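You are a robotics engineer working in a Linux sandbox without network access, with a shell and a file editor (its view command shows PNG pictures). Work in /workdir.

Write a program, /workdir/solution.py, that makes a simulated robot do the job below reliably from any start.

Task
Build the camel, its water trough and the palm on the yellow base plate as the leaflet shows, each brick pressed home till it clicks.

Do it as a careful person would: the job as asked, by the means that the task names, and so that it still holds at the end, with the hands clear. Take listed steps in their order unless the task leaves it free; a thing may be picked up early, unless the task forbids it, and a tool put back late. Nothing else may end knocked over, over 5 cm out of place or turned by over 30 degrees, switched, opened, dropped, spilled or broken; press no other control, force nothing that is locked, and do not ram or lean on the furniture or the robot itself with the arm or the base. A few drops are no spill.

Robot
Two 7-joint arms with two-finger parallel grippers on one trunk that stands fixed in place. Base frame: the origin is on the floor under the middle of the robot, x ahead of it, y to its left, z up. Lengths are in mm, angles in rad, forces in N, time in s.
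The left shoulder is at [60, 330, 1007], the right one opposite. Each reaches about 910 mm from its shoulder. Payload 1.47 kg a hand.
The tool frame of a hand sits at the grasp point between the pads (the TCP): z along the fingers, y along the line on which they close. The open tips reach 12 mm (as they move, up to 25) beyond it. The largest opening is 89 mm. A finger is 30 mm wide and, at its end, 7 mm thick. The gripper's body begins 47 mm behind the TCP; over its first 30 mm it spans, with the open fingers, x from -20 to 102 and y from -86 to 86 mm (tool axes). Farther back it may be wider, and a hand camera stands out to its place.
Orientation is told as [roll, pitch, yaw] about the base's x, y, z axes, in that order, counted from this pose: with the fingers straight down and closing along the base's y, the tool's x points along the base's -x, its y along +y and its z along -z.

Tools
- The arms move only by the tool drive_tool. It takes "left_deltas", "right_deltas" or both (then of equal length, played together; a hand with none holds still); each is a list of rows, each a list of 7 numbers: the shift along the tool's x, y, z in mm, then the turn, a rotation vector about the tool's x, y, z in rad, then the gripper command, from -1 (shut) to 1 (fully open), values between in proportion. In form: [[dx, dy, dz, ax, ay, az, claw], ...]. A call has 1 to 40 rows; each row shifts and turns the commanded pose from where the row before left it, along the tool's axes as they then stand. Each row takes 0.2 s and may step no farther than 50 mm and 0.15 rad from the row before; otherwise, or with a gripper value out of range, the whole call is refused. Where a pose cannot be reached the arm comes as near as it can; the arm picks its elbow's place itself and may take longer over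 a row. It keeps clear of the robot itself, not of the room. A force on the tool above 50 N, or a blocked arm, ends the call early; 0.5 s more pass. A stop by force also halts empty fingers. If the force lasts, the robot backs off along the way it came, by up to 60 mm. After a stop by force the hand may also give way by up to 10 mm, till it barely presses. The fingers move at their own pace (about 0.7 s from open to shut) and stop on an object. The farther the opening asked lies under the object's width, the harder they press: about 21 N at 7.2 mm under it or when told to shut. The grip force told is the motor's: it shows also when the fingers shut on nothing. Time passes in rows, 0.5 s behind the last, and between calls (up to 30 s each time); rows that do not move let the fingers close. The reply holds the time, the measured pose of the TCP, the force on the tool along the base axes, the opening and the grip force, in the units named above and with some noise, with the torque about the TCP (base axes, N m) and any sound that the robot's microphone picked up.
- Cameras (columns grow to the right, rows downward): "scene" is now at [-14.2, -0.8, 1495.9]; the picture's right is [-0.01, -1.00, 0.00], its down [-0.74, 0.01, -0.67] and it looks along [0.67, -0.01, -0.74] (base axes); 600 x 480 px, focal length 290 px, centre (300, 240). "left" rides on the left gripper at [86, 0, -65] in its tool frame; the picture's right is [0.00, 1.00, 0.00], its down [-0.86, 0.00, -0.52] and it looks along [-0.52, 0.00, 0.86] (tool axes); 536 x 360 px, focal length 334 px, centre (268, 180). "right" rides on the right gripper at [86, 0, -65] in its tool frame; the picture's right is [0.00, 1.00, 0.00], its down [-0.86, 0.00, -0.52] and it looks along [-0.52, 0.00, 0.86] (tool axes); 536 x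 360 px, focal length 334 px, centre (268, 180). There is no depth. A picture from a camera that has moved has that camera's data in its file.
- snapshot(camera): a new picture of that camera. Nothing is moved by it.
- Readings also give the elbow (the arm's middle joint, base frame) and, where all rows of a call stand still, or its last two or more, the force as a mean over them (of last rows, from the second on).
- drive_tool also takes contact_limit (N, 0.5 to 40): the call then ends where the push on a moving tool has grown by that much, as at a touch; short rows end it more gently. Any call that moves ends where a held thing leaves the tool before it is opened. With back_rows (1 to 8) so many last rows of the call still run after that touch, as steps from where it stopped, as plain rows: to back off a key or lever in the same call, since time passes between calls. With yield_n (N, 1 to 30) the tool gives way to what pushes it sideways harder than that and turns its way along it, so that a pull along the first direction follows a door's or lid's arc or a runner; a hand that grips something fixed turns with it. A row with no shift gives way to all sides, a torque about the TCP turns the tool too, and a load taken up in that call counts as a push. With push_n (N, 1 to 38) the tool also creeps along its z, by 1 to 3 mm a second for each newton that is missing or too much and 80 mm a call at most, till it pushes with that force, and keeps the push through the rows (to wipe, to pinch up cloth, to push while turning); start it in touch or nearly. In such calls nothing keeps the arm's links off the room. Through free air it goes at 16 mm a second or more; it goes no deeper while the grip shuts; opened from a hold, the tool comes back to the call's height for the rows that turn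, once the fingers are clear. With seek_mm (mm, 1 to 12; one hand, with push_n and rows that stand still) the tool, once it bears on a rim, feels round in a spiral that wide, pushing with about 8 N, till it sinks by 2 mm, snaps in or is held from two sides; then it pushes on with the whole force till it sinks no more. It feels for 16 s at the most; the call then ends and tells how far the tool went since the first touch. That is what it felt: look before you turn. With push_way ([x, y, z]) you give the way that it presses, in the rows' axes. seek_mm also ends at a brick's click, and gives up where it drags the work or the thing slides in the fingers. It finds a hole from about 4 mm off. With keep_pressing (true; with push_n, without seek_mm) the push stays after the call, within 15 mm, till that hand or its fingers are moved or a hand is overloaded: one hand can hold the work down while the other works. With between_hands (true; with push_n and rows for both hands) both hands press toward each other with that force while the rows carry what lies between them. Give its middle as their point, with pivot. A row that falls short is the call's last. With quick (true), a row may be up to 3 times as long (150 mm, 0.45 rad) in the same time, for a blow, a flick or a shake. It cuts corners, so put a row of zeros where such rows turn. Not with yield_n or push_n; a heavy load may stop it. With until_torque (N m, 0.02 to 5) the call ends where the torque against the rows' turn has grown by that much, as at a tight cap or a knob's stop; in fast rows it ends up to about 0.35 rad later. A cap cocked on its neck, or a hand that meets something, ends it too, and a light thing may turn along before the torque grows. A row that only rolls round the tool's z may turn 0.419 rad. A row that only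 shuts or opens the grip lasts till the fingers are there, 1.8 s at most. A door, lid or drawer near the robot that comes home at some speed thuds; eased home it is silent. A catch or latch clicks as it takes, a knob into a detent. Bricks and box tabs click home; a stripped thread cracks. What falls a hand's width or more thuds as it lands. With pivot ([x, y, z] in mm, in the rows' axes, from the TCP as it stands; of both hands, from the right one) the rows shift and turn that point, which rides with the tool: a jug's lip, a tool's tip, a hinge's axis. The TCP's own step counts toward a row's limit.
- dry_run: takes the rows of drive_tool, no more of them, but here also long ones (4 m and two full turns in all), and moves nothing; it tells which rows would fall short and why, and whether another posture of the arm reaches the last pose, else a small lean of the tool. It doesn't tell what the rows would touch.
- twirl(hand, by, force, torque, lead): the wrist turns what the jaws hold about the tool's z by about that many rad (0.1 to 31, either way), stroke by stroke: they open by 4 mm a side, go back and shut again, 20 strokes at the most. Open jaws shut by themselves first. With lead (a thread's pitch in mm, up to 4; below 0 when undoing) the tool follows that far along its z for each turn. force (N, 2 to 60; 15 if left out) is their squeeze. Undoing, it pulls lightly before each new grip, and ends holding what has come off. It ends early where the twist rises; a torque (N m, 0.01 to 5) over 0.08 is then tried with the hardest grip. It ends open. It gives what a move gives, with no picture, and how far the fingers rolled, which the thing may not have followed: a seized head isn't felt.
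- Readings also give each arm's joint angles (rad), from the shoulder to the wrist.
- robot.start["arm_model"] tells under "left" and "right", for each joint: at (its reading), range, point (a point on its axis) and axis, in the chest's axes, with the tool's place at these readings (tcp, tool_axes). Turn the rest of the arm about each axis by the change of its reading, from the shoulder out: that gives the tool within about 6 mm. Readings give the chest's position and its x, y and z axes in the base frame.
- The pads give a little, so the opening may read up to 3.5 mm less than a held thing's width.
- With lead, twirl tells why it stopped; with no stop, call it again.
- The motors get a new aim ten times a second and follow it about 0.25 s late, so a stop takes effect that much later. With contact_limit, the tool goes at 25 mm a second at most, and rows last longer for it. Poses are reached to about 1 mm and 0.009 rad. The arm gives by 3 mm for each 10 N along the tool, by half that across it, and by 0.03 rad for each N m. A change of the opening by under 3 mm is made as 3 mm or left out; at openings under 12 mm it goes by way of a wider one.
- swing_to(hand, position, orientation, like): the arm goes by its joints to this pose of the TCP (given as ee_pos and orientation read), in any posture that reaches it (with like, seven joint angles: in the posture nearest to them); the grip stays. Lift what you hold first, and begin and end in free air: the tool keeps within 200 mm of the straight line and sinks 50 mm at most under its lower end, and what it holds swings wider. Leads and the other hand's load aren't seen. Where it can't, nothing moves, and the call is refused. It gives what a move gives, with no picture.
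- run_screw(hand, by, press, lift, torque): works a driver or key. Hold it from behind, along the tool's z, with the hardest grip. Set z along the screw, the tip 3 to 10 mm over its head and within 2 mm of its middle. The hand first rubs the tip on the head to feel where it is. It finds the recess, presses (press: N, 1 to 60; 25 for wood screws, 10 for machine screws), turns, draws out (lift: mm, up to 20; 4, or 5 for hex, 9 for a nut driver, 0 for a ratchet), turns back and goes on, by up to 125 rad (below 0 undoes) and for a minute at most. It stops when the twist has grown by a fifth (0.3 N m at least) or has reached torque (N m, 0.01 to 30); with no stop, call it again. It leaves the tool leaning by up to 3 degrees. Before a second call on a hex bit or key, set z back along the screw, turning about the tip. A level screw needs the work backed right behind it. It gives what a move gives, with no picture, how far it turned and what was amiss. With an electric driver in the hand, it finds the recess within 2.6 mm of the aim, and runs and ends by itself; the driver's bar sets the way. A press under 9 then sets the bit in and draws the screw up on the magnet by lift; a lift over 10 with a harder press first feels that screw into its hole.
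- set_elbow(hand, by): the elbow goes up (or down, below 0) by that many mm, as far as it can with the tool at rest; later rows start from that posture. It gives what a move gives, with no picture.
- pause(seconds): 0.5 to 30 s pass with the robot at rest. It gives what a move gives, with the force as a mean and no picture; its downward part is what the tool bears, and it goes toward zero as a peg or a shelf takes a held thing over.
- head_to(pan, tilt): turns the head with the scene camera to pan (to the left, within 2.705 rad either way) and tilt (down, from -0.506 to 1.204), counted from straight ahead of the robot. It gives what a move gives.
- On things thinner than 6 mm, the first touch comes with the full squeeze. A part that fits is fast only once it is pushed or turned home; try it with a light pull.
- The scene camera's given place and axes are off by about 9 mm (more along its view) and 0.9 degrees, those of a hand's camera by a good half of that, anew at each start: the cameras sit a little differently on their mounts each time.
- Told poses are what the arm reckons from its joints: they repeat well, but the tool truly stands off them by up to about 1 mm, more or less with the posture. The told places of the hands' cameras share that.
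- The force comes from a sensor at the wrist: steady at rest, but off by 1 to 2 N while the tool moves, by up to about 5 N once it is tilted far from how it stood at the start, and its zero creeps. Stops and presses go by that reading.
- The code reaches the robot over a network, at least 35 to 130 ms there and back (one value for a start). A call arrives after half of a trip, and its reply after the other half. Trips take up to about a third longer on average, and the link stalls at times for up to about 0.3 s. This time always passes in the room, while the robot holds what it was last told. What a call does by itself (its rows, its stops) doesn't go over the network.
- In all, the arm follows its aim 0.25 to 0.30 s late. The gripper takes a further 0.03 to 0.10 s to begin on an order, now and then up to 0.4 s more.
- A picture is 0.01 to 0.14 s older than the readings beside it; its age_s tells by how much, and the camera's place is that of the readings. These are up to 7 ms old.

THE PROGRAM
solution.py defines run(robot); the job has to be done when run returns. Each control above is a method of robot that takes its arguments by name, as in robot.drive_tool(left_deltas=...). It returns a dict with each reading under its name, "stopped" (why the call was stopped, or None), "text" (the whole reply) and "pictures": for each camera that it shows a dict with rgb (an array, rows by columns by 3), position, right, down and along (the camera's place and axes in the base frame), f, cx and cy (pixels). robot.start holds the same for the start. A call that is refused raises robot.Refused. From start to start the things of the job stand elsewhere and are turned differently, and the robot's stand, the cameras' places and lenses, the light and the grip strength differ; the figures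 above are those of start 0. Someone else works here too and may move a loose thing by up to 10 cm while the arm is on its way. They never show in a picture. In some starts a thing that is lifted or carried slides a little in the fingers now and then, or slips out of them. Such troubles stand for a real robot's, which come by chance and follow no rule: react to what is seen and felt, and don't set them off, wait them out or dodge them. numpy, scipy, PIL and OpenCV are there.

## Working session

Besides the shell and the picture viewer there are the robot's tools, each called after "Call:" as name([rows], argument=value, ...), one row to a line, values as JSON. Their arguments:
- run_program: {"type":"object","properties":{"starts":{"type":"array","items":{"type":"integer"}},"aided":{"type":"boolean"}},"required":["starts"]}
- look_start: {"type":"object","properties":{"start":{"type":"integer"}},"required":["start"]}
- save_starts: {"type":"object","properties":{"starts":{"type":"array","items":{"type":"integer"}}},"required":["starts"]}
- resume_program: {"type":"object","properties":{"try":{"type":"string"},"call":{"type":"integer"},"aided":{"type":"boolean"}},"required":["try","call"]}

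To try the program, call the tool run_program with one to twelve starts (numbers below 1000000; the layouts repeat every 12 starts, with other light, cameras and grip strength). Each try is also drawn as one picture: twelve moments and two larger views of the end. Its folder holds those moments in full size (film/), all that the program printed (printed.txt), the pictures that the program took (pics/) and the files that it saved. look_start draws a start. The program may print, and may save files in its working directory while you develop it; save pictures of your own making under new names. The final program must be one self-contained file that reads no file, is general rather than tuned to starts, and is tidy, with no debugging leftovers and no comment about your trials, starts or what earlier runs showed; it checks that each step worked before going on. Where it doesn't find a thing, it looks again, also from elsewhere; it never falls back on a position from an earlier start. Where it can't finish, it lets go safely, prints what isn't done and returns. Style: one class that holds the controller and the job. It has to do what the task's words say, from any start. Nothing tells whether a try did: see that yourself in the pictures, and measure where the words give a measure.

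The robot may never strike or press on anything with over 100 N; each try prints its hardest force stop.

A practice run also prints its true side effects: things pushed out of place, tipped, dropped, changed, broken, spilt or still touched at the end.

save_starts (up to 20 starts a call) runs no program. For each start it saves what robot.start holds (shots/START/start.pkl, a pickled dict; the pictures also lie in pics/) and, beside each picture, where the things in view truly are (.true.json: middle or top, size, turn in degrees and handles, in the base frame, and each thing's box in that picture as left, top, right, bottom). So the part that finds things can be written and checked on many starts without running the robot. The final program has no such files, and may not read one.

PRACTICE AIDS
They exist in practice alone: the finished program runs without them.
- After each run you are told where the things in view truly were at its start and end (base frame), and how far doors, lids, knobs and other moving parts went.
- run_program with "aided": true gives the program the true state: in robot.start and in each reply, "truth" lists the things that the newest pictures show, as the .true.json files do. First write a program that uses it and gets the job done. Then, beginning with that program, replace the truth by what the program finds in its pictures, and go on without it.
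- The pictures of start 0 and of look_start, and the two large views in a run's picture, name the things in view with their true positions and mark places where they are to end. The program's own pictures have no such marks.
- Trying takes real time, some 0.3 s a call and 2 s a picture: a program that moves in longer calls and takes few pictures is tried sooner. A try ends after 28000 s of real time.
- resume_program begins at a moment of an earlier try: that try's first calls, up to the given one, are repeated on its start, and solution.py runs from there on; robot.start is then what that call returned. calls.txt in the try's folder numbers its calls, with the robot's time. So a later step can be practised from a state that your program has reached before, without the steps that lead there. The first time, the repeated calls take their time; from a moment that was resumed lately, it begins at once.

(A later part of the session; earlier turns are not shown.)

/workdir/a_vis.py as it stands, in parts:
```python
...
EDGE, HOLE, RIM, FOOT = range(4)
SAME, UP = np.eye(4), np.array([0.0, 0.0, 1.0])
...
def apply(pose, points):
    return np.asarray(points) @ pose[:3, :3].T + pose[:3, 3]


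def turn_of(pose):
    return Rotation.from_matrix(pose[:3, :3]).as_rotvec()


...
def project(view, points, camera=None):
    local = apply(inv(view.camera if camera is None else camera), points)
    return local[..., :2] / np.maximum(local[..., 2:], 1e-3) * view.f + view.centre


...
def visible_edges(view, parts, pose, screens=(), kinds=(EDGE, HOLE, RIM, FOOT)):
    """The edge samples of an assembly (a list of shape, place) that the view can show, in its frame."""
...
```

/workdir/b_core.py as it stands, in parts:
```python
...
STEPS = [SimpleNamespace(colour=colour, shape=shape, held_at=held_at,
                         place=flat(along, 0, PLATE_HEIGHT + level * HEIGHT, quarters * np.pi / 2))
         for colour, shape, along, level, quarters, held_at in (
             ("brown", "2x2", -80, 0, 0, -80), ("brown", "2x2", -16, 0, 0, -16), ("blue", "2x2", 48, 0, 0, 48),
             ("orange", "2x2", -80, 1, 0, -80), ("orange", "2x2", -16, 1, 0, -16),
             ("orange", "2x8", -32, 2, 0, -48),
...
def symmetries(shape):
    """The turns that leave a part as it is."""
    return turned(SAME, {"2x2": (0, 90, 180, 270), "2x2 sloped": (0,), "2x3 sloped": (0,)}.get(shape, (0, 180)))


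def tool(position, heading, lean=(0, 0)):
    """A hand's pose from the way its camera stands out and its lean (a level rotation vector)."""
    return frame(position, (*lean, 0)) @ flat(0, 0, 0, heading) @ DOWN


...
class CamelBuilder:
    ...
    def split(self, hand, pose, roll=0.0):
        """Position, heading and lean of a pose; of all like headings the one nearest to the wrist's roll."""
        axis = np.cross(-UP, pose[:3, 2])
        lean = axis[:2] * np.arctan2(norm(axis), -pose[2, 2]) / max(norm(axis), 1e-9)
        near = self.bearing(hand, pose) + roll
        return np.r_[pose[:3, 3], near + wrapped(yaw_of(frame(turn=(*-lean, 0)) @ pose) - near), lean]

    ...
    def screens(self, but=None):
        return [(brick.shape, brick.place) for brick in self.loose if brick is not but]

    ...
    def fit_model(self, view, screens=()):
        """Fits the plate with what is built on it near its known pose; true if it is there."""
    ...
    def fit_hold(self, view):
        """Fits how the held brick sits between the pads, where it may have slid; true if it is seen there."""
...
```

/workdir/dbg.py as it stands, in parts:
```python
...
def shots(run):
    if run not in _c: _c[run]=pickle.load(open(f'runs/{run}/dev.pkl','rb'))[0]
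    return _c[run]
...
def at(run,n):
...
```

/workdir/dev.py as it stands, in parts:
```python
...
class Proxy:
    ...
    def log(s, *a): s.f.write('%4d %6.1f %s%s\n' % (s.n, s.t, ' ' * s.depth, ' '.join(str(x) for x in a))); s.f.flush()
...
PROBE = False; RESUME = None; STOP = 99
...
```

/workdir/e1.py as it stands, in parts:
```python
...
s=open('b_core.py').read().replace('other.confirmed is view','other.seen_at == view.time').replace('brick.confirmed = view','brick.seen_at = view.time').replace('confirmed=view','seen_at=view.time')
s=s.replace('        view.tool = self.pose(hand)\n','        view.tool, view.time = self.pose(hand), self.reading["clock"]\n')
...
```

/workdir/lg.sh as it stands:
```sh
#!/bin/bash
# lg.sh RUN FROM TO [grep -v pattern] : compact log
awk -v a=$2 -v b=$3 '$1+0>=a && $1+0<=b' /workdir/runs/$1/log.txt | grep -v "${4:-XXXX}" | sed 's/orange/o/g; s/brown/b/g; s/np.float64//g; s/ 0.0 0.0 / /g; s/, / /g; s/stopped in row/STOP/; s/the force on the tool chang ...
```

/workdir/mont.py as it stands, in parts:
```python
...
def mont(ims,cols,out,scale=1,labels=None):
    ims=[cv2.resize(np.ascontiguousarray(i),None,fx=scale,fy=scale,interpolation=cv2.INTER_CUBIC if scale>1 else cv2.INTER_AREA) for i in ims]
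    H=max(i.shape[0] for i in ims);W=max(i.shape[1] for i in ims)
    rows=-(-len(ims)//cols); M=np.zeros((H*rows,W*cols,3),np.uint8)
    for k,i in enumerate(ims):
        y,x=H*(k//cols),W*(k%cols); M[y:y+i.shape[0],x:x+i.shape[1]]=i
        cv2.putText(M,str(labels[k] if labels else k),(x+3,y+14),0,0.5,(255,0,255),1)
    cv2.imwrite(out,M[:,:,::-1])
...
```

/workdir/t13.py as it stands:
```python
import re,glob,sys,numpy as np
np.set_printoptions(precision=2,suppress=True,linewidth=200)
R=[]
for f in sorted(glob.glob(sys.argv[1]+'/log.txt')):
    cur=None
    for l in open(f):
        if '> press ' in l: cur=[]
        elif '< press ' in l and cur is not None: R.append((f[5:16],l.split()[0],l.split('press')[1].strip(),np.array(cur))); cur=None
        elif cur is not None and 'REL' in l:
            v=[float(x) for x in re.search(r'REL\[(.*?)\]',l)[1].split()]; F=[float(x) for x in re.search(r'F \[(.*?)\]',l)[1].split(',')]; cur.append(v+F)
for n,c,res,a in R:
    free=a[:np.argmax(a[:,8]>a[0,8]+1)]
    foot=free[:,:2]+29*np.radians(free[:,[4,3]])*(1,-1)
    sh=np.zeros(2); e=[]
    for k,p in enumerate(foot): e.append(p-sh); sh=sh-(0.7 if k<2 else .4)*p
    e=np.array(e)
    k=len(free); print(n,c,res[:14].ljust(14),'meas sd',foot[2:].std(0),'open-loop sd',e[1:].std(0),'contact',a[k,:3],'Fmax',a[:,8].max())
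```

```bash
cd /workdir && ./lg.sh 013_start6 19 27 XXX 200 | sed 's/ J .*//' | head; grep -h -A8 "> feel_table" runs/013_start[0-5]/log.txt | grep "stopped in" | cut -c1-150;  ./lg.sh 013_start2 402 416 XXX 120 | grep REL; ./lg.sh 013_start2 0 281 XXX 120 | grep "model\|ADV" | cut -c1-90 | tail -32;  python dbg.py 013_start2 "[390,404,418,315]" 2 1.3
```

```text
 19 38.5 LOOK right [632.0 -4.5 833.5 179.94 -0.29 164.82]
 19 38.5 < calibrate (<view> <view> <view> <view> <view>)
 19 38.5 > feel_table right (<view> <view> <view> <view> <view>)
 19 38.5 table 3 new ['<o 2x2 [764.63 198.96 740.0 -2.6]>' '<o 2x8 [643.53 226.78 740.0 97.82]>' '<b 2x2 [560.84 208.75 740.0 81.52]>'] gone [] 1.3s
 21 50.4 . r 23 [601.8 66.3 775.7] F [0.1 0.5 0.7] M [-0.02 -0.01 0.01] w 9.2 g 0.1 STOP 10 (right hand): touch
 22 52.2 table 3 new ['<o 2x2 [764.66 198.9 750.86 -2.58]>' '<o 2x8 [643.56 226.77 750.86 97.8]>' '<b 2x2 [560.85 208.73 750.86 81.54]>'] gone [] 1.2s
 22 52.2 > survey right
 25 57.0 LOOK right [680.8 -197.1 1023.5 179.83 -0.23 -90.1]
 25 57.0 table 7 new ['<o 2x2 [563.93 -209.46 750.86 13.51]>' '<b 2x2 [766.72 -191.46 750.86 9.07]>' '<o 2x2 sloped [622.05 -152.43 750.86 -53.48]>' '<blue 2x2 [639.38 -214.36 750.86 83.41]>'] gone []
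  21   54.1  . r 23 [623.2, 18.8, 765.0] F [0.0, -0.3, 0.7] M [0.03, 0.01, 0.0] w 8.0 g 0.1  stopped in row 15 (right hand): the force on the tool cha
  21   48.9  . r 23 [629.4, 20.0, 765.1] F [-0.1, 0.1, 0.7] M [-0.01, -0.04, -0.01] w 9.0 g 0.1  stopped in row 15 (right hand): the force on the tool
  21   50.1  . r 23 [638.3, 30.7, 765.1] F [-0.3, 0.1, 0.5] M [-0.02, -0.01, 0.01] w 8.8 g 0.0  stopped in row 15 (right hand): the force on the tool 
  21   49.4  . r 23 [596.2, 12.2, 764.8] F [-0.2, 0.0, 0.7] M [-0.01, 0.01, 0.0] w 9.3 g 0.1  stopped in row 15 (right hand): the force on the tool ch
  21   56.1  . r 23 [604.6, -18.8, 765.0] F [-0.3, 0.0, 0.6] M [0.0, -0.01, -0.02] w 9.7 g 0.1  stopped in row 15 (right hand): the force on the tool 
 405 582.6 . l 1 REL[1.9 -0.84 -16.05 0.01 0.49 0.1] F [0.3 -1.9 6.0] M [-0.01 0.08 0.03] w 31.6 g 28.0 
 406 583.4 . l 1 REL[1.12 -0.38 -13.26 0.07 0.2 -0.3] F [-0.1 -1.9 5.3] M [0.01 -0.03 0.0] w 31.6 g 28.3 
 407 584.1 . l 1 REL[0.82 -0.26 -12.36 0.07 0.2 -0.3] F [0.0 -2.2 6.3] M [0.0 -0.03 0.0] w 31.6 g 27.9 
 408 585.0 . l 1 REL[0.74 0.06 -11.06 0.07 0.2 -0.3] F [0.1 -2.2 6.2] M [0.01 0.0 0.01] w 31.6 g 28.0 
 409 585.8 . l 1 REL[0.54 0.17 -10.16 0.19 0.2 -0.3] F [-0.2 -2.3 6.5] M [0.01 -0.05 0.01] w 31.6 g 27.8 
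 410 586.5 . l 1 REL[-0.2 -0.37 -8.26 0.19 0.2 -0.3] F [0.3 -2.0 5.4] M [0.02 -0.01 0.01] w 31.6 g 28.1 
 411 587.3 . l 1 REL[-0.09 -0.18 -7.46 0.19 0.32 -0.3] F [0.2 -2.3 6.4] M [0.02 0.0 0.01] w 31.6 g 27.8 
 412 588.1 . l 1 REL[-1.52 1.14 -1.87 -0.04 0.2 -0.3] F [0.1 -1.0 3.9] M [-0.07 -0.01 0.0] w 31.6 g 27.9 
 413 588.9 . l 1 REL[-2.08 1.78 -1.68 0.19 0.2 -0.19] F [1.3 -1.9 6.9] M [-0.09 -0.04 0.01] w 31.6 g 28.0 
 414 589.7 . l 1 REL[-2.28 2.0 0.12 0.07 0.2 -0.19] F [1.7 -2.3 8.6] M [-0.09 -0.05 0.01] w 31.6 g 27.9 
 415 590.5 . l 1 REL[-2.28 2.0 0.42 0.07 0.2 -0.19] F [1.3 -1.8 12.4] M [-0.04 -0.03 0.0] w 31.6 g 28.3 click 
 416 591.3 . l 1 REL[-2.21 1.5 0.42 -0.1 0.03 -0.19] F [-0.1 -0.2 0.4] M [0.02 0.06 0.01] w 31.6 g 28.4 
 84 165.0 model True [601.4 14.44 740.15 -0.07 -0.05 -90.03] q 0.84
 84 165.0 == ADVANCE step 1 b 2x2 brick cpu 27
 95 181.9 model True [601.05 14.17 740.43 -0.03 -0.02 -90.03] q 0.86
 98 184.8 model True [600.96 14.35 740.65 -0.02 0.01 -90.01] q 0.86
 113 197.2 model True [600.75 13.94 740.36 -0.03 -0.0 -90.01] q 0.86
 127 208.5 model True [600.16 13.58 740.52 -0.07 -0.03 -90.12] q 0.88
 131 213.0 model True [600.46 13.13 740.36 -0.02 -0.04 -90.12] q 0.71
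 131 213.0 == ADVANCE step 2 b 2x2 brick cpu 33
 143 234.2 model True [599.6 11.93 740.7 -0.05 -0.05 -90.21] q 0.84
 146 237.4 model True [599.75 11.88 740.57 -0.05 -0.13 -90.19] q 0.83
 161 251.7 model False [599.75 11.88 740.57 -0.05 -0.13 -90.19] q 0.10
 161 251.7 > find_model left
 164 256.6 > spot_model <view>
 164 256.6 < spot_model True
 164 256.6 < find_model <view>
 167 262.9 model True [596.1 8.78 740.61 -0.04 -0.07 -94.12] q 0.84
 170 266.4 model True [596.12 9.07 740.49 -0.05 -0.1 -94.15] q 0.82
 184 278.1 model True [594.87 8.35 740.93 -0.03 -0.08 -94.09] q 0.85
 188 282.7 model True [595.01 8.27 740.41 -0.06 -0.05 -94.08] q 0.74
 188 282.7 == ADVANCE step 3 blue 2x2 brick cpu 45
 200 303.3 model True [595.95 10.1 740.08 -0.0 -0.02 -94.0] q 0.81
 203 307.3 model True [595.84 10.11 740.07 -0.01 -0.01 -94.02] q 0.82
 217 318.9 model True [595.21 10.96 740.87 -0.0 -0.02 -94.36] q 0.84
 221 323.4 model True [595.21 10.67 740.14 -0.05 -0.03 -94.37] q 0.74
 221 323.4 == ADVANCE step 4 o 2x2 brick cpu 48
 232 338.5 model True [595.04 10.65 740.52 -0.04 -0.05 -94.35] q 0.83
 246 350.1 model True [594.92 11.18 740.5 -0.03 -0.05 -94.4] q 0.83
 250 354.5 model True [594.79 11.02 740.29 -0.07 -0.09 -94.39] q 0.67
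 250 354.5 == ADVANCE step 5 o 2x2 brick cpu 52
 261 372.0 model True [594.96 10.98 740.18 -0.08 -0.02 -94.4] q 0.81
 264 375.9 model True [595.05 11.02 740.25 -0.05 -0.01 -94.44] q 0.84
 278 387.6 model True [594.87 10.08 740.54 -0.09 0.05 -94.53] q 0.81
```

View /workdir/tmp/m.png

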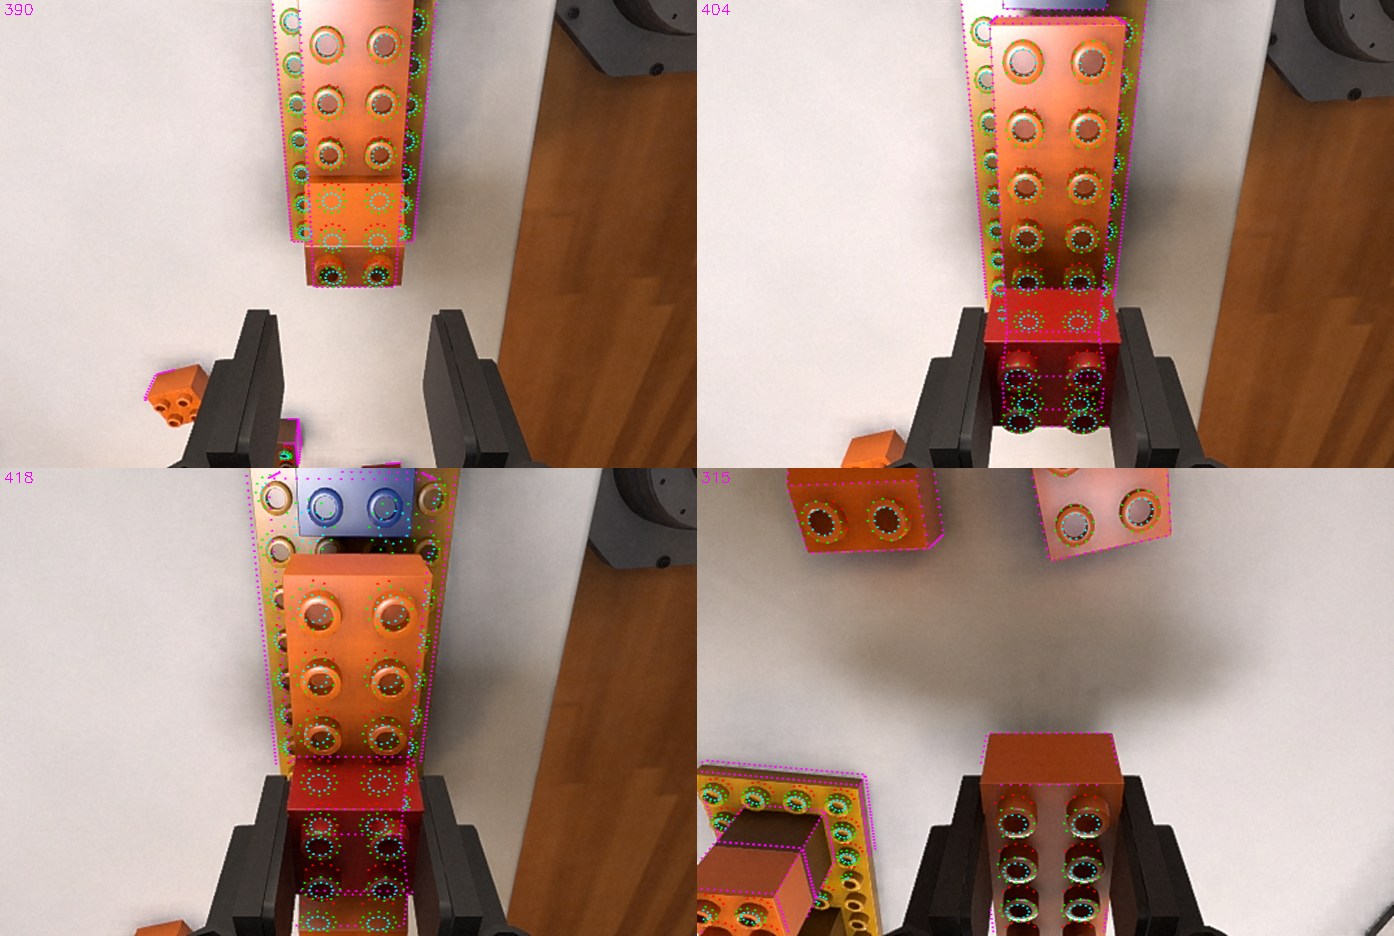

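```bash
cd /workdir && ./lg.sh 013_start2 147 160 XXX 110 | grep "REL\|press"; for s in 0 1 2 3 5; do grep -h "ADVANCE\|PROBE" runs/013_start$s/log.txt | awk '/ADVANCE/{st=$6} /PROBE/{print "'$s'",st,$4,$7,$8,$9,$10,$11,$12}'; done | column -c 160; grep -n "slipped\|> lose" runs/013_start5/log.txt;  python t13.py "runs/013_start5" 2>/dev/null | cut -c13-
```

```text
 147 239.2 . l 1 REL[0.05 0.36 -11.3 -0.28 0.06 0.24] F [0.4 0.0 -0.6] M [-0.03 0.04 0.02] w 31.6 g 27.9 
 148 240.0 . l 1 REL[-0.25 -0.14 -8.8 -0.22 0.06 0.13] F [0.3 0.3 -0.6] M [-0.06 0.03 0.02] w 31.6 g 28.0 
 149 240.8 . l 1 REL[-0.35 -0.34 -8.0 -0.22 0.06 0.13] F [0.3 0.4 -0.5] M [-0.08 0.03 0.02] w 31.6 g 28.2 
 150 241.6 . l 1 REL[-0.35 -0.33 -7.0 -0.22 0.06 0.24] F [0.5 0.1 -0.6] M [-0.03 0.06 0.02] w 31.6 g 27.5 
 151 242.4 . l 1 REL[-0.25 -0.33 -5.6 -0.22 0.06 0.13] F [0.6 0.2 -0.8] M [-0.04 0.06 0.02] w 31.6 g 27.7 
 152 243.2 . l 1 REL[1.06 -0.23 -3.5 -0.22 0.06 0.24] F [0.3 0.1 -0.6] M [-0.04 0.04 0.02] w 31.6 g 27.7 
 153 244.0 . l 1 REL[-0.24 -0.33 -3.4 -0.22 0.06 0.24] F [0.8 -0.1 1.5] M [-0.07 0.11 0.02] w 31.6 g 27.8 
 154 244.8 . l 1 REL[-0.34 0.07 -3.5 0.41 0.06 0.13] F [0.7 -1.0 5.7] M [0.03 0.08 0.02] w 31.6 g 27.7 
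 155 245.6 . l 1 REL[-0.44 0.07 -3.4 0.18 0.18 0.13] F [2.6 -0.5 9.4] M [0.07 0.06 -0.01] w 31.6 g 28.2 
 156 246.4 . l 1 REL[-0.44 0.17 -3.4 0.3 0.18 0.01] F [2.9 0.1 13.6] M [0.14 0.09 -0.02] w 31.6 g 27.9 
 157 248.0 . l 1 REL[-1.05 0.27 -5.2 -0.1 0.06 0.13] F [0.2 0.0 -1.1] M [-0.02 0.01 0.01] w 31.6 g 27.8 
 157 248.0 < press (False 0.10)
275: 275  404.4  > lose left
97 (True 3.10)    meas sd [0.47 0.38] open-loop sd [0.35 0.28] contact [ 0.01  0.01 -2.9 ] Fmax 12.1
129 (True 3.00)    meas sd [0.1  0.43] open-loop sd [0.1  0.36] contact [-0.17 -0.02 -2.24] Fmax 9.6
160 (True 3.20)    meas sd [0.53 0.54] open-loop sd [0.41 0.41] contact [-0.27 -0.51 -3.53] Fmax 11.6
190 (True 3.30)    meas sd [0.07 0.08] open-loop sd [0.09 0.08] contact [ 0.04  0.04 -3.2 ] Fmax 12.0
222 (True 3.20)    meas sd [0.12 0.09] open-loop sd [0.19 0.06] contact [-0.44 -0.25 -3.02] Fmax 9.9
251 (False 0.80)   meas sd [0.54 0.11] open-loop sd [0.43 0.13] contact [-0.48 -0.4  -3.58] Fmax 18.1
302 (True 3.00)    meas sd [0.45 0.41] open-loop sd [0.49 0.35] contact [ 0.11  0.14 -3.63] Fmax 10.4
331 (False 0.00)   meas sd [0.09 0.52] open-loop sd [0.09 0.45] contact [ 0.09  0.15 -3.62] Fmax 15.0
346 (False -0.10)  meas sd [0.22 0.14] open-loop sd [0.2  0.12] contact [-0.07  0.08 -3.81] Fmax 14.5
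360 (False 0.10)   meas sd [0.09 0.12] open-loop sd [0.07 0.18] contact [ 0.08  0.06 -3.48] Fmax 12.4
377 (True 3.20)    meas sd [0.07 0.18] open-loop sd [0.06 0.19] contact [ 0.07  0.24 -3.23] Fmax 10.3
411 (False 3.30)   meas sd [0.12 0.15] open-loop sd [0.24 0.16] contact [ 0.21  0.03 -3.11] Fmax 18.8
448 (True 3.30)    meas sd [0.45 0.09] open-loop sd [0.36 0.07] contact [-0.09 -0.11 -2.91] Fmax 10.4
478 (False 0.10)   meas sd [0.37 0.49] open-loop sd [0.3  0.38] contact [ 0.31 -0.53 -3.49] Fmax 14.0
493 (False 0.10)   meas sd [0.12 0.35] open-loop sd [0.15 0.3 ] contact [ 0.09  0.11 -3.44] Fmax 14.2
508 (False 0.00)   meas sd [0.58 0.02] open-loop sd [0.45 0.1 ] contact [-0.26  0.07 -3.47] Fmax 14.2
526 (True 3.30)    meas sd [0.15 0.08] open-loop sd [0.13 0.14] contact [ 0.26  0.29 -2.53] Fmax 12.0
555 (False 0.00)   meas sd [0.05 0.63] open-loop sd [0.11 0.44] contact [ 0.39  0.18 -3.49] Fmax 13.9
570 (False 0.00)   meas sd [0.08 0.15] open-loop sd [0.09 0.29] contact [ 0.59 -0.34 -3.48] Fmax 12.7
585 (False 0.00)   meas sd [0.37 0.64] open-loop sd [0.3  0.48] contact [-0.1   0.44 -3.29] Fmax 12.8
603 (True 3.10)    meas sd [0.59 0.06] open-loop sd [0.44 0.18] contact [-0.1   0.2  -2.61] Fmax 11.9
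632 (True 2.80)    meas sd [0.34 0.07] open-loop sd [0.42 0.04] contact [-0.42  0.17 -3.59] Fmax 8.9
664 (True 2.90)    meas sd [0.71 0.18] open-loop sd [0.52 0.34] contact [ 0.47 -0.37 -3.55] Fmax 12.0
695 (True 3.30)    meas sd [0.36 0.26] open-loop sd [0.26 0.2 ] contact [ 0.01  0.05 -3.65] Fmax 10.5
727 (True 2.80)    meas sd [0.55 0.49] open-loop sd [0.42 0.34] contact [ 0.19  0.05 -3.35] Fmax 8.4
774 (True 3.00)    meas sd [0.11 0.07] open-loop sd [0.34 0.07] contact [-0.25 -0.18 -3.53] Fmax 8.8
821 (True 2.80)    meas sd [0.06 0.49] open-loop sd [0.09 0.34] contact [ 0.29  0.16 -3.39] Fmax 8.6
868 (True 3.30)    meas sd [0.51 0.13] open-loop sd [0.38 0.14] contact [ 0.57 -0.11 -3.67] Fmax 10.6
897 (True 3.20)    meas sd [0.47 0.5 ] open-loop sd [0.34 0.36] contact [-0.09 -0.06 -4.06] Fmax 12.7bash: column: command not found
```

```bash
cd /workdir && n=$(grep -n "> lose" runs/013_start5/log.txt | head -1 | cut -d: -f1); tail -n +$((n-8)) runs/013_start5/log.txt | head -24 | sed 's/orange/o/g; s/, / /g; s/  */ /g; s/ J .*//' | cut -c1-170; grep -h "standing_proud [-0-9N]" runs/013_start5/log.txt | awk '{printf "%s ",$5}'; echo; for s in 1 5; do grep -h "LOOK" runs/013_start$s/log.txt | awk 'NR%7==0' | sed 's/  */ /g' | cut -d' ' -f2,5-8,11-; done | cut -c1-120
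```

```text
 265 390.3 > standing_proud left <o 2x8 [-32.0 0.0 44.8 0.0 0.0 0.0]>
 267 391.4 LOOK left [595.9 75.5 858.8 180.0 -0.11 -88.79]
 267 391.4 model True [596.52 27.28 740.01 -0.01 -0.02 -89.11] q 0.27
 267 391.4 < standing_proud -0.31
 267 391.4 == ADVANCE step 7 o 2x2 sloped brick cpu 61
 267 391.4 > pick left <o 2x2 sloped [596.09 269.33 740.16 0.0 0.0 77.19]> [-2.0 -0.0 29.0 180.0 0.0 180.0] [-2.0 -0.0 29.0 180.0 0.0 180.0]
 270 395.6 LOOK left [594.9 267.4 814.7 179.89 0.06 -102.71]
 275 404.4 . l 3 [595.1 267.7 815.4] F [-0.2 0.1 -0.3] M [-0.02 -0.02 0.0] w 0.0 g 21.7 stopped in row 3 (left hand): the held thing left the tool; the commanded pose is 
 275 404.4 > lose left
 278 407.2 LOOK left [594.8 215.1 975.3 179.77 0.11 -89.87]
 278 407.2 model False [596.52 27.28 740.01 -0.01 -0.02 -89.11] q 0.00
 278 407.2 table 14 new ['<o 2x2 sloped [605.62 274.21 740.16 0.0 0.0 82.85]>'] gone [] 0.7s
 278 407.2 < lose False
 278 407.2 < pick False
 278 407.2 == ADVANCE step 7 o 2x2 sloped brick cpu 64
 278 407.2 > pick left <o 2x2 sloped [605.62 274.21 740.16 0.0 0.0 82.85]> [-2.0 -0.0 29.0 180.0 0.0 180.0] [-2.0 -0.0 29.0 180.0 0.0 180.0]
 281 411.1 LOOK left [605.2 272.2 814.0 -180.0 0.0 -97.21]
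 281 411.1 table 14 new [] gone [] 3.2s
 286 420.4 < pick True
 286 420.4 > line_up left way(left <o 2x2 sloped [605.72 274.27 740.16 0.0 0.0 82.21]> grip[-2.0 -0.0 29.0 180.0 0.0 180.0] cost 0)
 289 423.7 LOOK left [594.9 102.8 850.7 -179.77 0.0 -89.3]
 289 423.7 hold True [-2.3 -0.03 29.03] change [-0.42 -0.02 -0.01 0.04 0.04 -0.05] q 0.76
 289 423.7 model True [596.6 27.16 740.11 0.04 -0.05 -89.14] q 0.67
 289 423.7 < line_up True
0.05 -0.18 -0.13 -0.24 -0.07 2.41 -0.31 0.44 -0.42 0.29 0.41 -0.02 -0.42 -0.35 -0.11 0.37 0.04 0.29 -0.32 -0.03 0.28 0.01 
28 right [676.7 -202.7 1012.6 -89.76] J [ 0.2 0.57 0.01 1.12 -0.01 1.44 1.77] [ 259. -289. 1224.]
50 left [678.8 40.3 831.6 -160.12] J [ 0.38 0.91 0.1 1.08 -0.09 1.16 -2.32] [ 303. 228. 1146.]
86 right [597.5 -66.0 807.8 -90.27] J [ 0.37 0.62 0.11 1.66 -0.08 0.88 2.09] [ 256. -249. 1216.]
148 right [595.5 92.3 824.4 -89.99] J [ 0.61 0.91 0.1 1.1 -0.09 1.14 2.28] [ 273. -174. 1145.]
186 right [499.0 22.1 1019.9 -179.83] J [-0.17 0.53 1.14 1.5 -0.48 1.42 -2.16] [ 233. -312. 1249.]
207 right [584.0 26.1 815.3 -171.23] J [-0.01 0.95 0.9 1.41 -0.76 1.15 -2.3 ] [ 318. -292. 1151.]
243 left [523.4 12.3 1021.7 180.0] J [ 0.71 0.3 -0.13 1.5 0.04 1.35 -2.56] [ 168. 246. 1272.]
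282 right [598.5 65.1 798.6 89.3] J [ 0.34 0.94 0.47 1.22 -0.42 1.09 -0.72] [ 301. -220. 1143.]
330 right [594.8 -65.9 795.2 89.19] J [ 0.04 0.7 0.51 1.66 -0.42 0.9 -0.84] [ 282. -295. 1202.]
369 left [638.1 295.3 814.6 87.18] J [ 0.93 0.95 -1.14 1.69 0.95 1.15 1.03] [ 250. 158. 1159.]
417 left [635.9 300.4 816.2 87.3] J [ 0.84 0.83 -1. 1.71 0.79 1.07 1.1 ] [ 250. 183. 1183.]
459 left [634.0 300.2 813.9 87.52] J [ 0.77 0.74 -0.87 1.75 0.67 0.98 1.16] [ 248. 204. 1201.]
501 left [635.0 299.5 814.0 87.41] J [ 0.69 0.69 -0.76 1.75 0.57 0.94 1.22] [ 249. 221. 1209.]
543 left [635.2 299.5 813.8 86.89] J [ 0.61 0.65 -0.67 1.75 0.48 0.92 1.26] [ 250. 235. 1215.]
585 left [635.0 299.5 813.7 86.89] J [ 0.56 0.62 -0.59 1.75 0.42 0.9 1.3 ] [ 251. 246. 1220.]
627 left [634.9 299.9 813.8 87.3] J [ 0.51 0.6 -0.53 1.76 0.37 0.89 1.34] [ 251. 254. 1222.]
669 left [635.0 299.9 813.8 87.18] J [ 0.47 0.59 -0.48 1.76 0.33 0.87 1.36] [ 251. 261. 1225.]
711 left [634.2 300.3 813.7 87.18] J [ 0.43 0.58 -0.44 1.76 0.3 0.87 1.38] [ 251. 267. 1226.]
28 right [672.9 -354.2 1011.5 -90.1] J [-0.03 0.5 -0.01 1.24 0. 1.41 1.53] [ 247. -336. 1239.]
50 left [677.1 195.1 1011.0 89.99] J [-0.03 0.62 0.41 1.1 -0.23 1.46 1.9 ] [ 269. 316. 1218.]
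82 right [596.6 106.0 799.4 -90.22] J [ 0.61 0.99 0.12 1.03 -0.11 1.13 2.31] [ 280. -167. 1124.]
133 right [595.5 44.5 826.4 -90.22] J [ 0.5 0.78 0.16 1.32 -0.13 1.04 2.25] [ 269. -206. 1178.]
175 right [595.5 105.2 812.9 -89.7] J [ 0.61 0.97 0.13 1.03 -0.12 1.15 2.3 ] [ 278. -169. 1130.]
226 right [596.0 42.0 841.3 -89.59] J [ 0.5 0.75 0.14 1.33 -0.1 1.06 2.23] [ 265. -208. 1185.]
281 left [605.2 272.2 814.0 -97.21] J [-0.49 0.56 0.67 1.89 -0.45 0.85 -1.29] [ 243. 392. 1234.]
335 left [594.5 70.7 851.8 -88.79] J [-0.1 0.64 0.68 1.64 -0.46 1.02 -0.82] [ 270. 317. 1217.]
396 right [596.2 38.4 852.1 -88.38] J [ 0.61 0.73 -0.02 1.32 0.02 1.09 2.14] [ 253. -195. 1189.]
456 left [718.6 256.6 813.9 -78.99] J [-0.2 0.89 0.48 1.26 -0.42 1.09 -1.05] [ 316. 356. 1156.]
530 left [593.4 5.7 878.1 -88.73] J [ 0.1 0.69 0.61 1.44 -0.42 1.14 -0.76] [ 276. 277. 1205.]
603 left [591.8 5.4 853.1 -89.19] J [ 0.11 0.72 0.6 1.48 -0.44 1.08 -0.76] [ 281. 276. 1199.]
648 left [594.7 -75.7 910.7 -88.67] J [ 0.36 0.85 0.54 1.05 -0.41 1.34 -0.72] [ 285. 218. 1167.]
695 left [593.0 -73.7 795.6 -88.61] J [ 0.34 0.95 0.5 1.21 -0.46 1.1 -0.68] [ 302. 217. 1139.]
735 left [780.4 222.6 814.9 -19.51] J [ 0.02 0.98 0.21 1.07 -0.17 0.94 -0.13] [ 332. 313. 1128.]
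782 right [777.0 -342.5 815.0 -80.59] J [ 0.23 1.14 -0.48 0.8 0.28 1.23 1.34] [ 344. -288. 1086.]
829 left [789.9 320.1 815.1 61.11] J [ 0.11 1.12 -0.13 0.79 -0.04 1.17 1.14] [ 345. 304. 1089.]
876 right [651.2 -152.2 814.7 -108.72] J [ 0.66 0.72 -0.47 1.55 0.38 0.97 1.97] [ 255. -209. 1196.]
```

```bash
cd /workdir && for s in 0 1 2 3 5; do grep -h "ADVANCE\|PROBE" runs/013_start$s/log.txt | awk '/ADVANCE/{st=$6} /PROBE/{print "'$s'",st,substr($4,1,1),$7,$8,$9,$10,$11,$12}'; done | paste - - | expand -t 48; python dbg.py 013_start5 "[377,603,774,868]" 2 1.3
```

```text
0 1 r [-0.85 -0.25 0.61 -0.18 -0.02 -0.07]      0 2 r [-0.87 0.07 0.59 0.05 0.26 -0.23]
0 3 r [-0.77 -0.17 0.42 -0.27 0.39 -0.24]       0 4 r [-0.98 -0.11 0.79 -0.05 0.1 0.04]
0 5 r [-0.83 0.01 0.6 -0.0 0.38 -0.11]          1 1 r [-1.34 -0.05 0.73 0.03 0.08 0.09]
1 2 l [-0.0 0.06 -0.45 0.19 0.01 -0.1]          1 3 r [-0.12 0.1 -0.15 0.21 -0.22 0.07]
1 4 r [-0.15 0.03 0.21 -0.02 0.01 0.15]         1 5 l [0.12 -0.16 -0.37 -0.18 0.0 -0.18]
2 1 r [-0.66 -0.16 0.56 -0.18 -0.05 -0.06]      2 2 l [-1.4 -0.09 1.11 -0.08 0.21 -0.0]
2 3 r [-0.73 -0.11 0.39 -0.23 0.25 -0.09]       2 4 r [-0.36 -0.05 0.42 0.02 -0.11 0.01]
2 5 r [-0.89 -0.07 0.67 -0.24 0.24 -0.19]       2 7 l [-0.77 0.04 0.54 -0.02 0.13 -0.22]
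2 8 l [-2.75 1.35 0.37 -0.1 -0.02 -0.17]        3 1 r [-0.79 -0.08 0.62 -0.04 0.13 0.02]
3 2 r [-0.62 0.02 0.45 0.17 0.2 0.18]           3 3 r [-0.36 0.04 0.2 0.09 0.12 -0.06]
3 4 r [-0.53 -0.07 0.57 0.02 -0.18 -0.03]       3 5 r [-0.66 0.03 0.65 0.1 -0.11 0.04]
5 1 r [-0.44 0.01 0.08 0.12 0.0 0.19]           5 2 r [-0.99 -0.07 0.81 0.0 0.05 0.19]
5 3 r [-0.2 -0.08 0.05 -0.09 0.09 0.23]         5 4 r [-0.47 -0.05 0.37 -0.07 -0.01 0.2]
5 5 r [-0.69 0.01 0.57 0.02 0.02 0.14]          5 7 l [0.05 0.16 -0.42 0.01 -0.12 0.11]
5 8 l [-0.15 -0.04 0.45 -0.02 0.17 0.2]         5 10 r [-0.87 0.06 0.82 0.06 -0.22 0.12]
5 11 l [-0.17 0.1 0.58 0.05 0.08 0.21]          5 12 l [-0.44 0.14 0.84 0.03 -0.12 0.16]
5 13 r [0.12 0.21 -0.05 0.13 -0.18 0.22]        5 14 l [-0.42 -0.03 0.33 0.05 -0.03 0.18]
5 15 l [1.01 0.06 -0.99 -0.11 0.64 -0.05]       5 16 r [0.09 -0.02 -0.27 -0.01 -0.01 -0.27]
5 17 l [0.54 -0.13 -0.53 -0.19 0.17 -0.1]       5 18 r [-0.16 -0.09 -0.36 -0.13 -0.0 -0.07]
5 19 l [0.31 -0.27 0.08 -0.29 -0.41 -0.3]       5 20 r [0.03 -0.09 -0.08 -0.11 -0.04 0.1]
```

View /workdir/tmp/m.png

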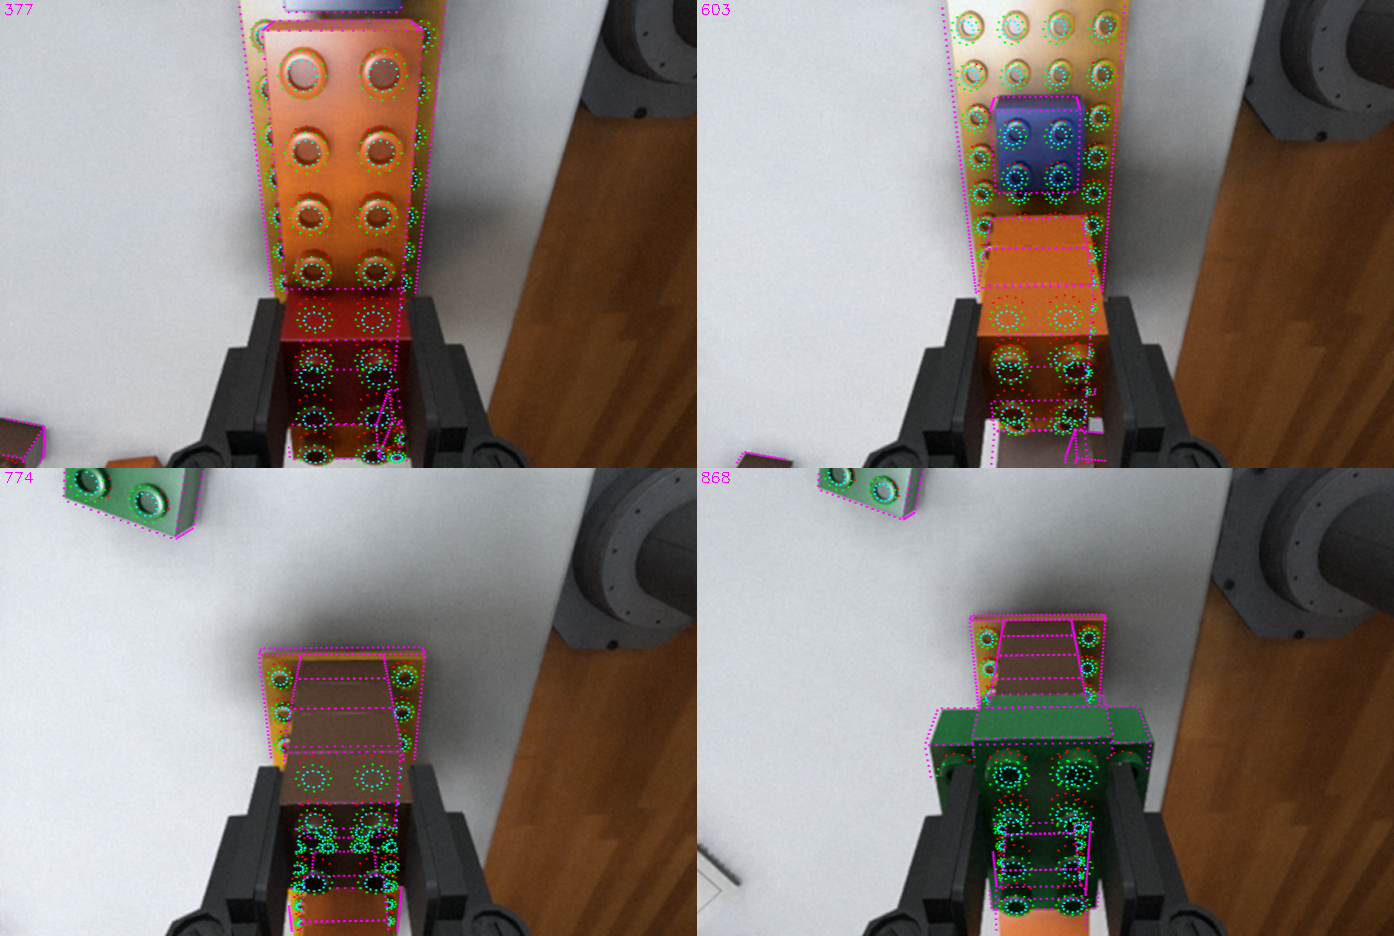

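```bash
cd /workdir && cat > probe.py <<'E'
from dbg import *
import re,copy
def events(run):
    "for each PROBE: step, look numbers of the line-up (since the pick), probe look"
    out=[]; looks=[]; step=0; on=False; presses=[]
    for l in open(f'runs/{run}/log.txt'):
        w=l.split()
        if 'ADVANCE' in l: step=int(w[5]); looks=[]; on=False
        elif '> line_up' in l: on=True
        elif '> find_model' in l: on=False
        elif on and w[2]=='LOOK': looks.append(int(w[0]))
        elif 'PROBE' in l and len(looks)>1: out.append((run,step,looks[:-1],looks[-1])); on=False
    return out
RUNS=['012_start3','012_start5','012_start6']+[f'013_start{i}' for i in (0,1,2,3,5)]
EV=[e for r in RUNS for e in events(r) if not (r=='013_start2' and e[1]>6)]
def state(run,n): return next(s for s in shots(run) if s[0]==n)
if __name__=='__main__':
    rows=[]
    for run,step,ls,p in EV:
        s0,sp=state(run,ls[0]),state(run,p); h0=s0[4]['held'].hold
        c,v=at(run,p); c.fit_hold(v); c.fit_model(v); tab=c.table
        seat=STEPS[step-1].place[2,3]
        ez=apply(sp[2],h0[:3,3])[2]-(tab+seat)
        rows.append((ez,c.held.hold[2,3]-h0[2,3],c.plate[2,3]-tab,apply(sp[2],c.held.hold[:3,3])[2]-c.plate[2,3]-seat))
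        print(run[1:3],run[9:],'%2d'%step,sp[1][0],'novis %5.2f holdz %5.2f modelz %5.2f vis %5.2f'%rows[-1],end=' | ' if len(rows)%2 else '\n')
    rows=np.array(rows); print(rows.mean(0),rows.std(0))
E
python probe.py
```

```text
12 3  1 r novis  0.30 holdz  0.22 modelz  0.57 vis -0.49 | 12 3  2 r novis 10.50 holdz 10.67 modelz  0.33 vis -0.50
12 3  3 r novis  0.80 holdz  0.29 modelz  0.99 vis -0.50 | 12 3  4 r novis  0.50 holdz -0.15 modelz  1.24 vis -0.59
12 3  5 r novis  1.20 holdz  0.16 modelz  1.43 vis -0.39 | 12 5  1 r novis  0.11 holdz  0.75 modelz -0.17 vis -0.48
12 5  2 r novis  0.81 holdz  0.39 modelz  0.84 vis -0.43 | 12 5  3 r novis  1.30 holdz  0.71 modelz  0.94 vis -0.35
12 5  4 r novis -0.09 holdz  0.17 modelz  0.04 vis -0.30 | 12 5  5 r novis  0.41 holdz  0.80 modelz  0.10 vis -0.50
12 5  7 l novis  0.19 holdz -0.10 modelz -0.15 vis  0.44 | 12 5  8 l novis  0.40 holdz  0.44 modelz  0.02 vis -0.06
12 6  1 r novis  0.60 holdz  0.36 modelz  0.59 vis -0.35 | 12 6  2 r novis  0.10 holdz  0.36 modelz -0.05 vis -0.21
12 6  3 r novis -0.10 holdz  0.36 modelz  0.05 vis -0.51 | 12 6  4 r novis  1.40 holdz  1.95 modelz  0.23 vis -0.77
12 6  5 r novis -0.50 holdz  0.12 modelz  0.39 vis -1.00 | 13 0  1 r novis  0.10 holdz  0.23 modelz  0.51 vis -0.65
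13 0  2 r novis -0.10 holdz  0.20 modelz  0.30 vis -0.59 | 13 0  3 r novis  0.50 holdz  0.00 modelz  0.88 vis -0.38
13 0  4 r novis  0.10 holdz  0.18 modelz  0.69 vis -0.77 | 13 0  5 r novis -0.00 holdz  0.15 modelz  0.45 vis -0.60
13 1  1 r novis -0.40 holdz  0.16 modelz  0.20 vis -0.76 | 13 1  3 r novis  0.10 holdz -0.26 modelz  0.22 vis  0.14
13 1  4 r novis -0.00 holdz -0.32 modelz  0.49 vis -0.17 | 13 1  5 l novis -0.00 holdz -0.43 modelz  0.06 vis  0.37
13 2  1 r novis  0.20 holdz  0.54 modelz  0.25 vis -0.60 | 13 2  2 l novis 18.70 holdz -0.28 modelz  0.31 vis 18.68
13 2  3 r novis  1.00 holdz  0.76 modelz  0.61 vis -0.37 | 13 2  4 r novis -0.20 holdz  0.05 modelz  0.24 vis -0.49
13 2  5 r novis  0.10 holdz  0.48 modelz  0.28 vis -0.65 | 13 3  1 r novis -0.40 holdz  0.09 modelz  0.18 vis -0.68
13 3  2 r novis -0.20 holdz  0.18 modelz  0.08 vis -0.47 | 13 3  3 r novis  0.40 holdz  0.56 modelz  0.04 vis -0.20
13 3  4 r novis -0.20 holdz  0.08 modelz  0.36 vis -0.62 | 13 3  5 r novis  0.10 holdz  0.44 modelz  0.31 vis -0.66
13 5  1 r novis  0.70 holdz  0.12 modelz  0.68 vis -0.09 | 13 5  2 r novis  1.40 holdz  0.96 modelz  1.24 vis -0.80
13 5  3 r novis  0.50 holdz  0.65 modelz -0.07 vis -0.07 | 13 5  4 r novis  1.00 holdz  0.47 modelz  0.93 vis -0.40
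13 5  5 r novis  0.10 holdz -0.21 modelz  0.89 vis -0.56 | 13 5  7 l novis  0.30 holdz -0.01 modelz -0.07 vis  0.39
13 5  8 l novis -0.90 holdz -0.11 modelz -0.29 vis -0.50 | 13 5 10 r novis  1.30 holdz  1.72 modelz  0.43 vis -0.84
13 5 11 l novis  0.30 holdz  1.13 modelz -0.26 vis -0.56 | 13 5 12 l novis  0.30 holdz  1.22 modelz -0.08 vis -0.84
13 5 13 r novis  0.74 holdz  0.30 modelz  0.40 vis  0.04 | 13 5 14 l novis  0.50 holdz  1.26 modelz -0.47 vis -0.28
13 5 15 l novis  0.40 holdz  0.06 modelz -0.76 vis  1.10 | 13 5 16 r novis  0.20 holdz -0.24 modelz  0.05 vis  0.39
13 5 17 l novis  0.00 holdz  0.30 modelz -0.81 vis  0.51 | 13 5 18 r novis  0.80 holdz  1.00 modelz -0.35 vis  0.14
13 5 19 l novis  0.10 holdz  0.72 modelz -0.51 vis -0.10 | 13 5 20 r novis  0.00 holdz  0.39 modelz -0.50 vis  0.11
[0.84 0.56 0.26 0.02] [2.85 1.47 0.49 2.59]
```

```bash
cd /workdir && cat > t14.py <<'E'
from probe import *
import collections
D=[]
for run,step,ls,p in EV:
    c,v=at(run,p); c.fit_hold(v); c.fit_model(v)
    st=STEPS[step-1]; rel=inv(c.plate@st.place)@v.tool@c.held.hold
    if norm(rel[:3,3])>3: continue
    turn=min(symmetries(st.shape),key=lambda t:norm(turn_of(inv(t)@rel)))
    v.light=v.light.astype(np.float32); del v.p
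    D.append(dict(run=run,step=step,v=v,plate=c.plate,hold=c.held.hold,seat=st.place@turn,built=c.built,screens=c.screens(),colour=st.colour,shape=st.shape,hand=c.active,h0=state(run,p)[4]['held'].hold,p0=state(run,p)[4]['plate']))
pickle.dump(D,open('tmp/probe.pkl','wb')); print(len(D))
ims=[]
for k in (0,2,20,22,27,36,41,44):
    d=D[k]; v=d['v']; px=project(v,(v.tool@d['hold'])[:3,3]+(0,0,12)).astype(int)
    im=cv2.resize(np.clip(255*(v.rgb/255)**0.6,0,255).astype(np.uint8)[px[1]-70:px[1]+70,px[0]-62:px[0]+62],None,fx=3,fy=3,interpolation=cv2.INTER_CUBIC)
    im=cv2.copyMakeBorder(im,0,420-im.shape[0],0,0,cv2.BORDER_CONSTANT)
    e=visible_edges(v,[(d['shape'],SAME)],v.tool@d['hold'],kinds=(EDGE,HOLE))
    for u,w in (project(v,apply(v.tool@d['hold'],e.points))-px+(62,70)): cv2.circle(im,(int(round(((u+.5)*3-.5)*16)),int(round(((w+.5)*3-.5)*16))),10,(0,255,255),-1,cv2.LINE_AA,4)
    ims.append(im)
mont(ims,4,'tmp/m.png',1)
E
python t14.py
```

```text
53
```

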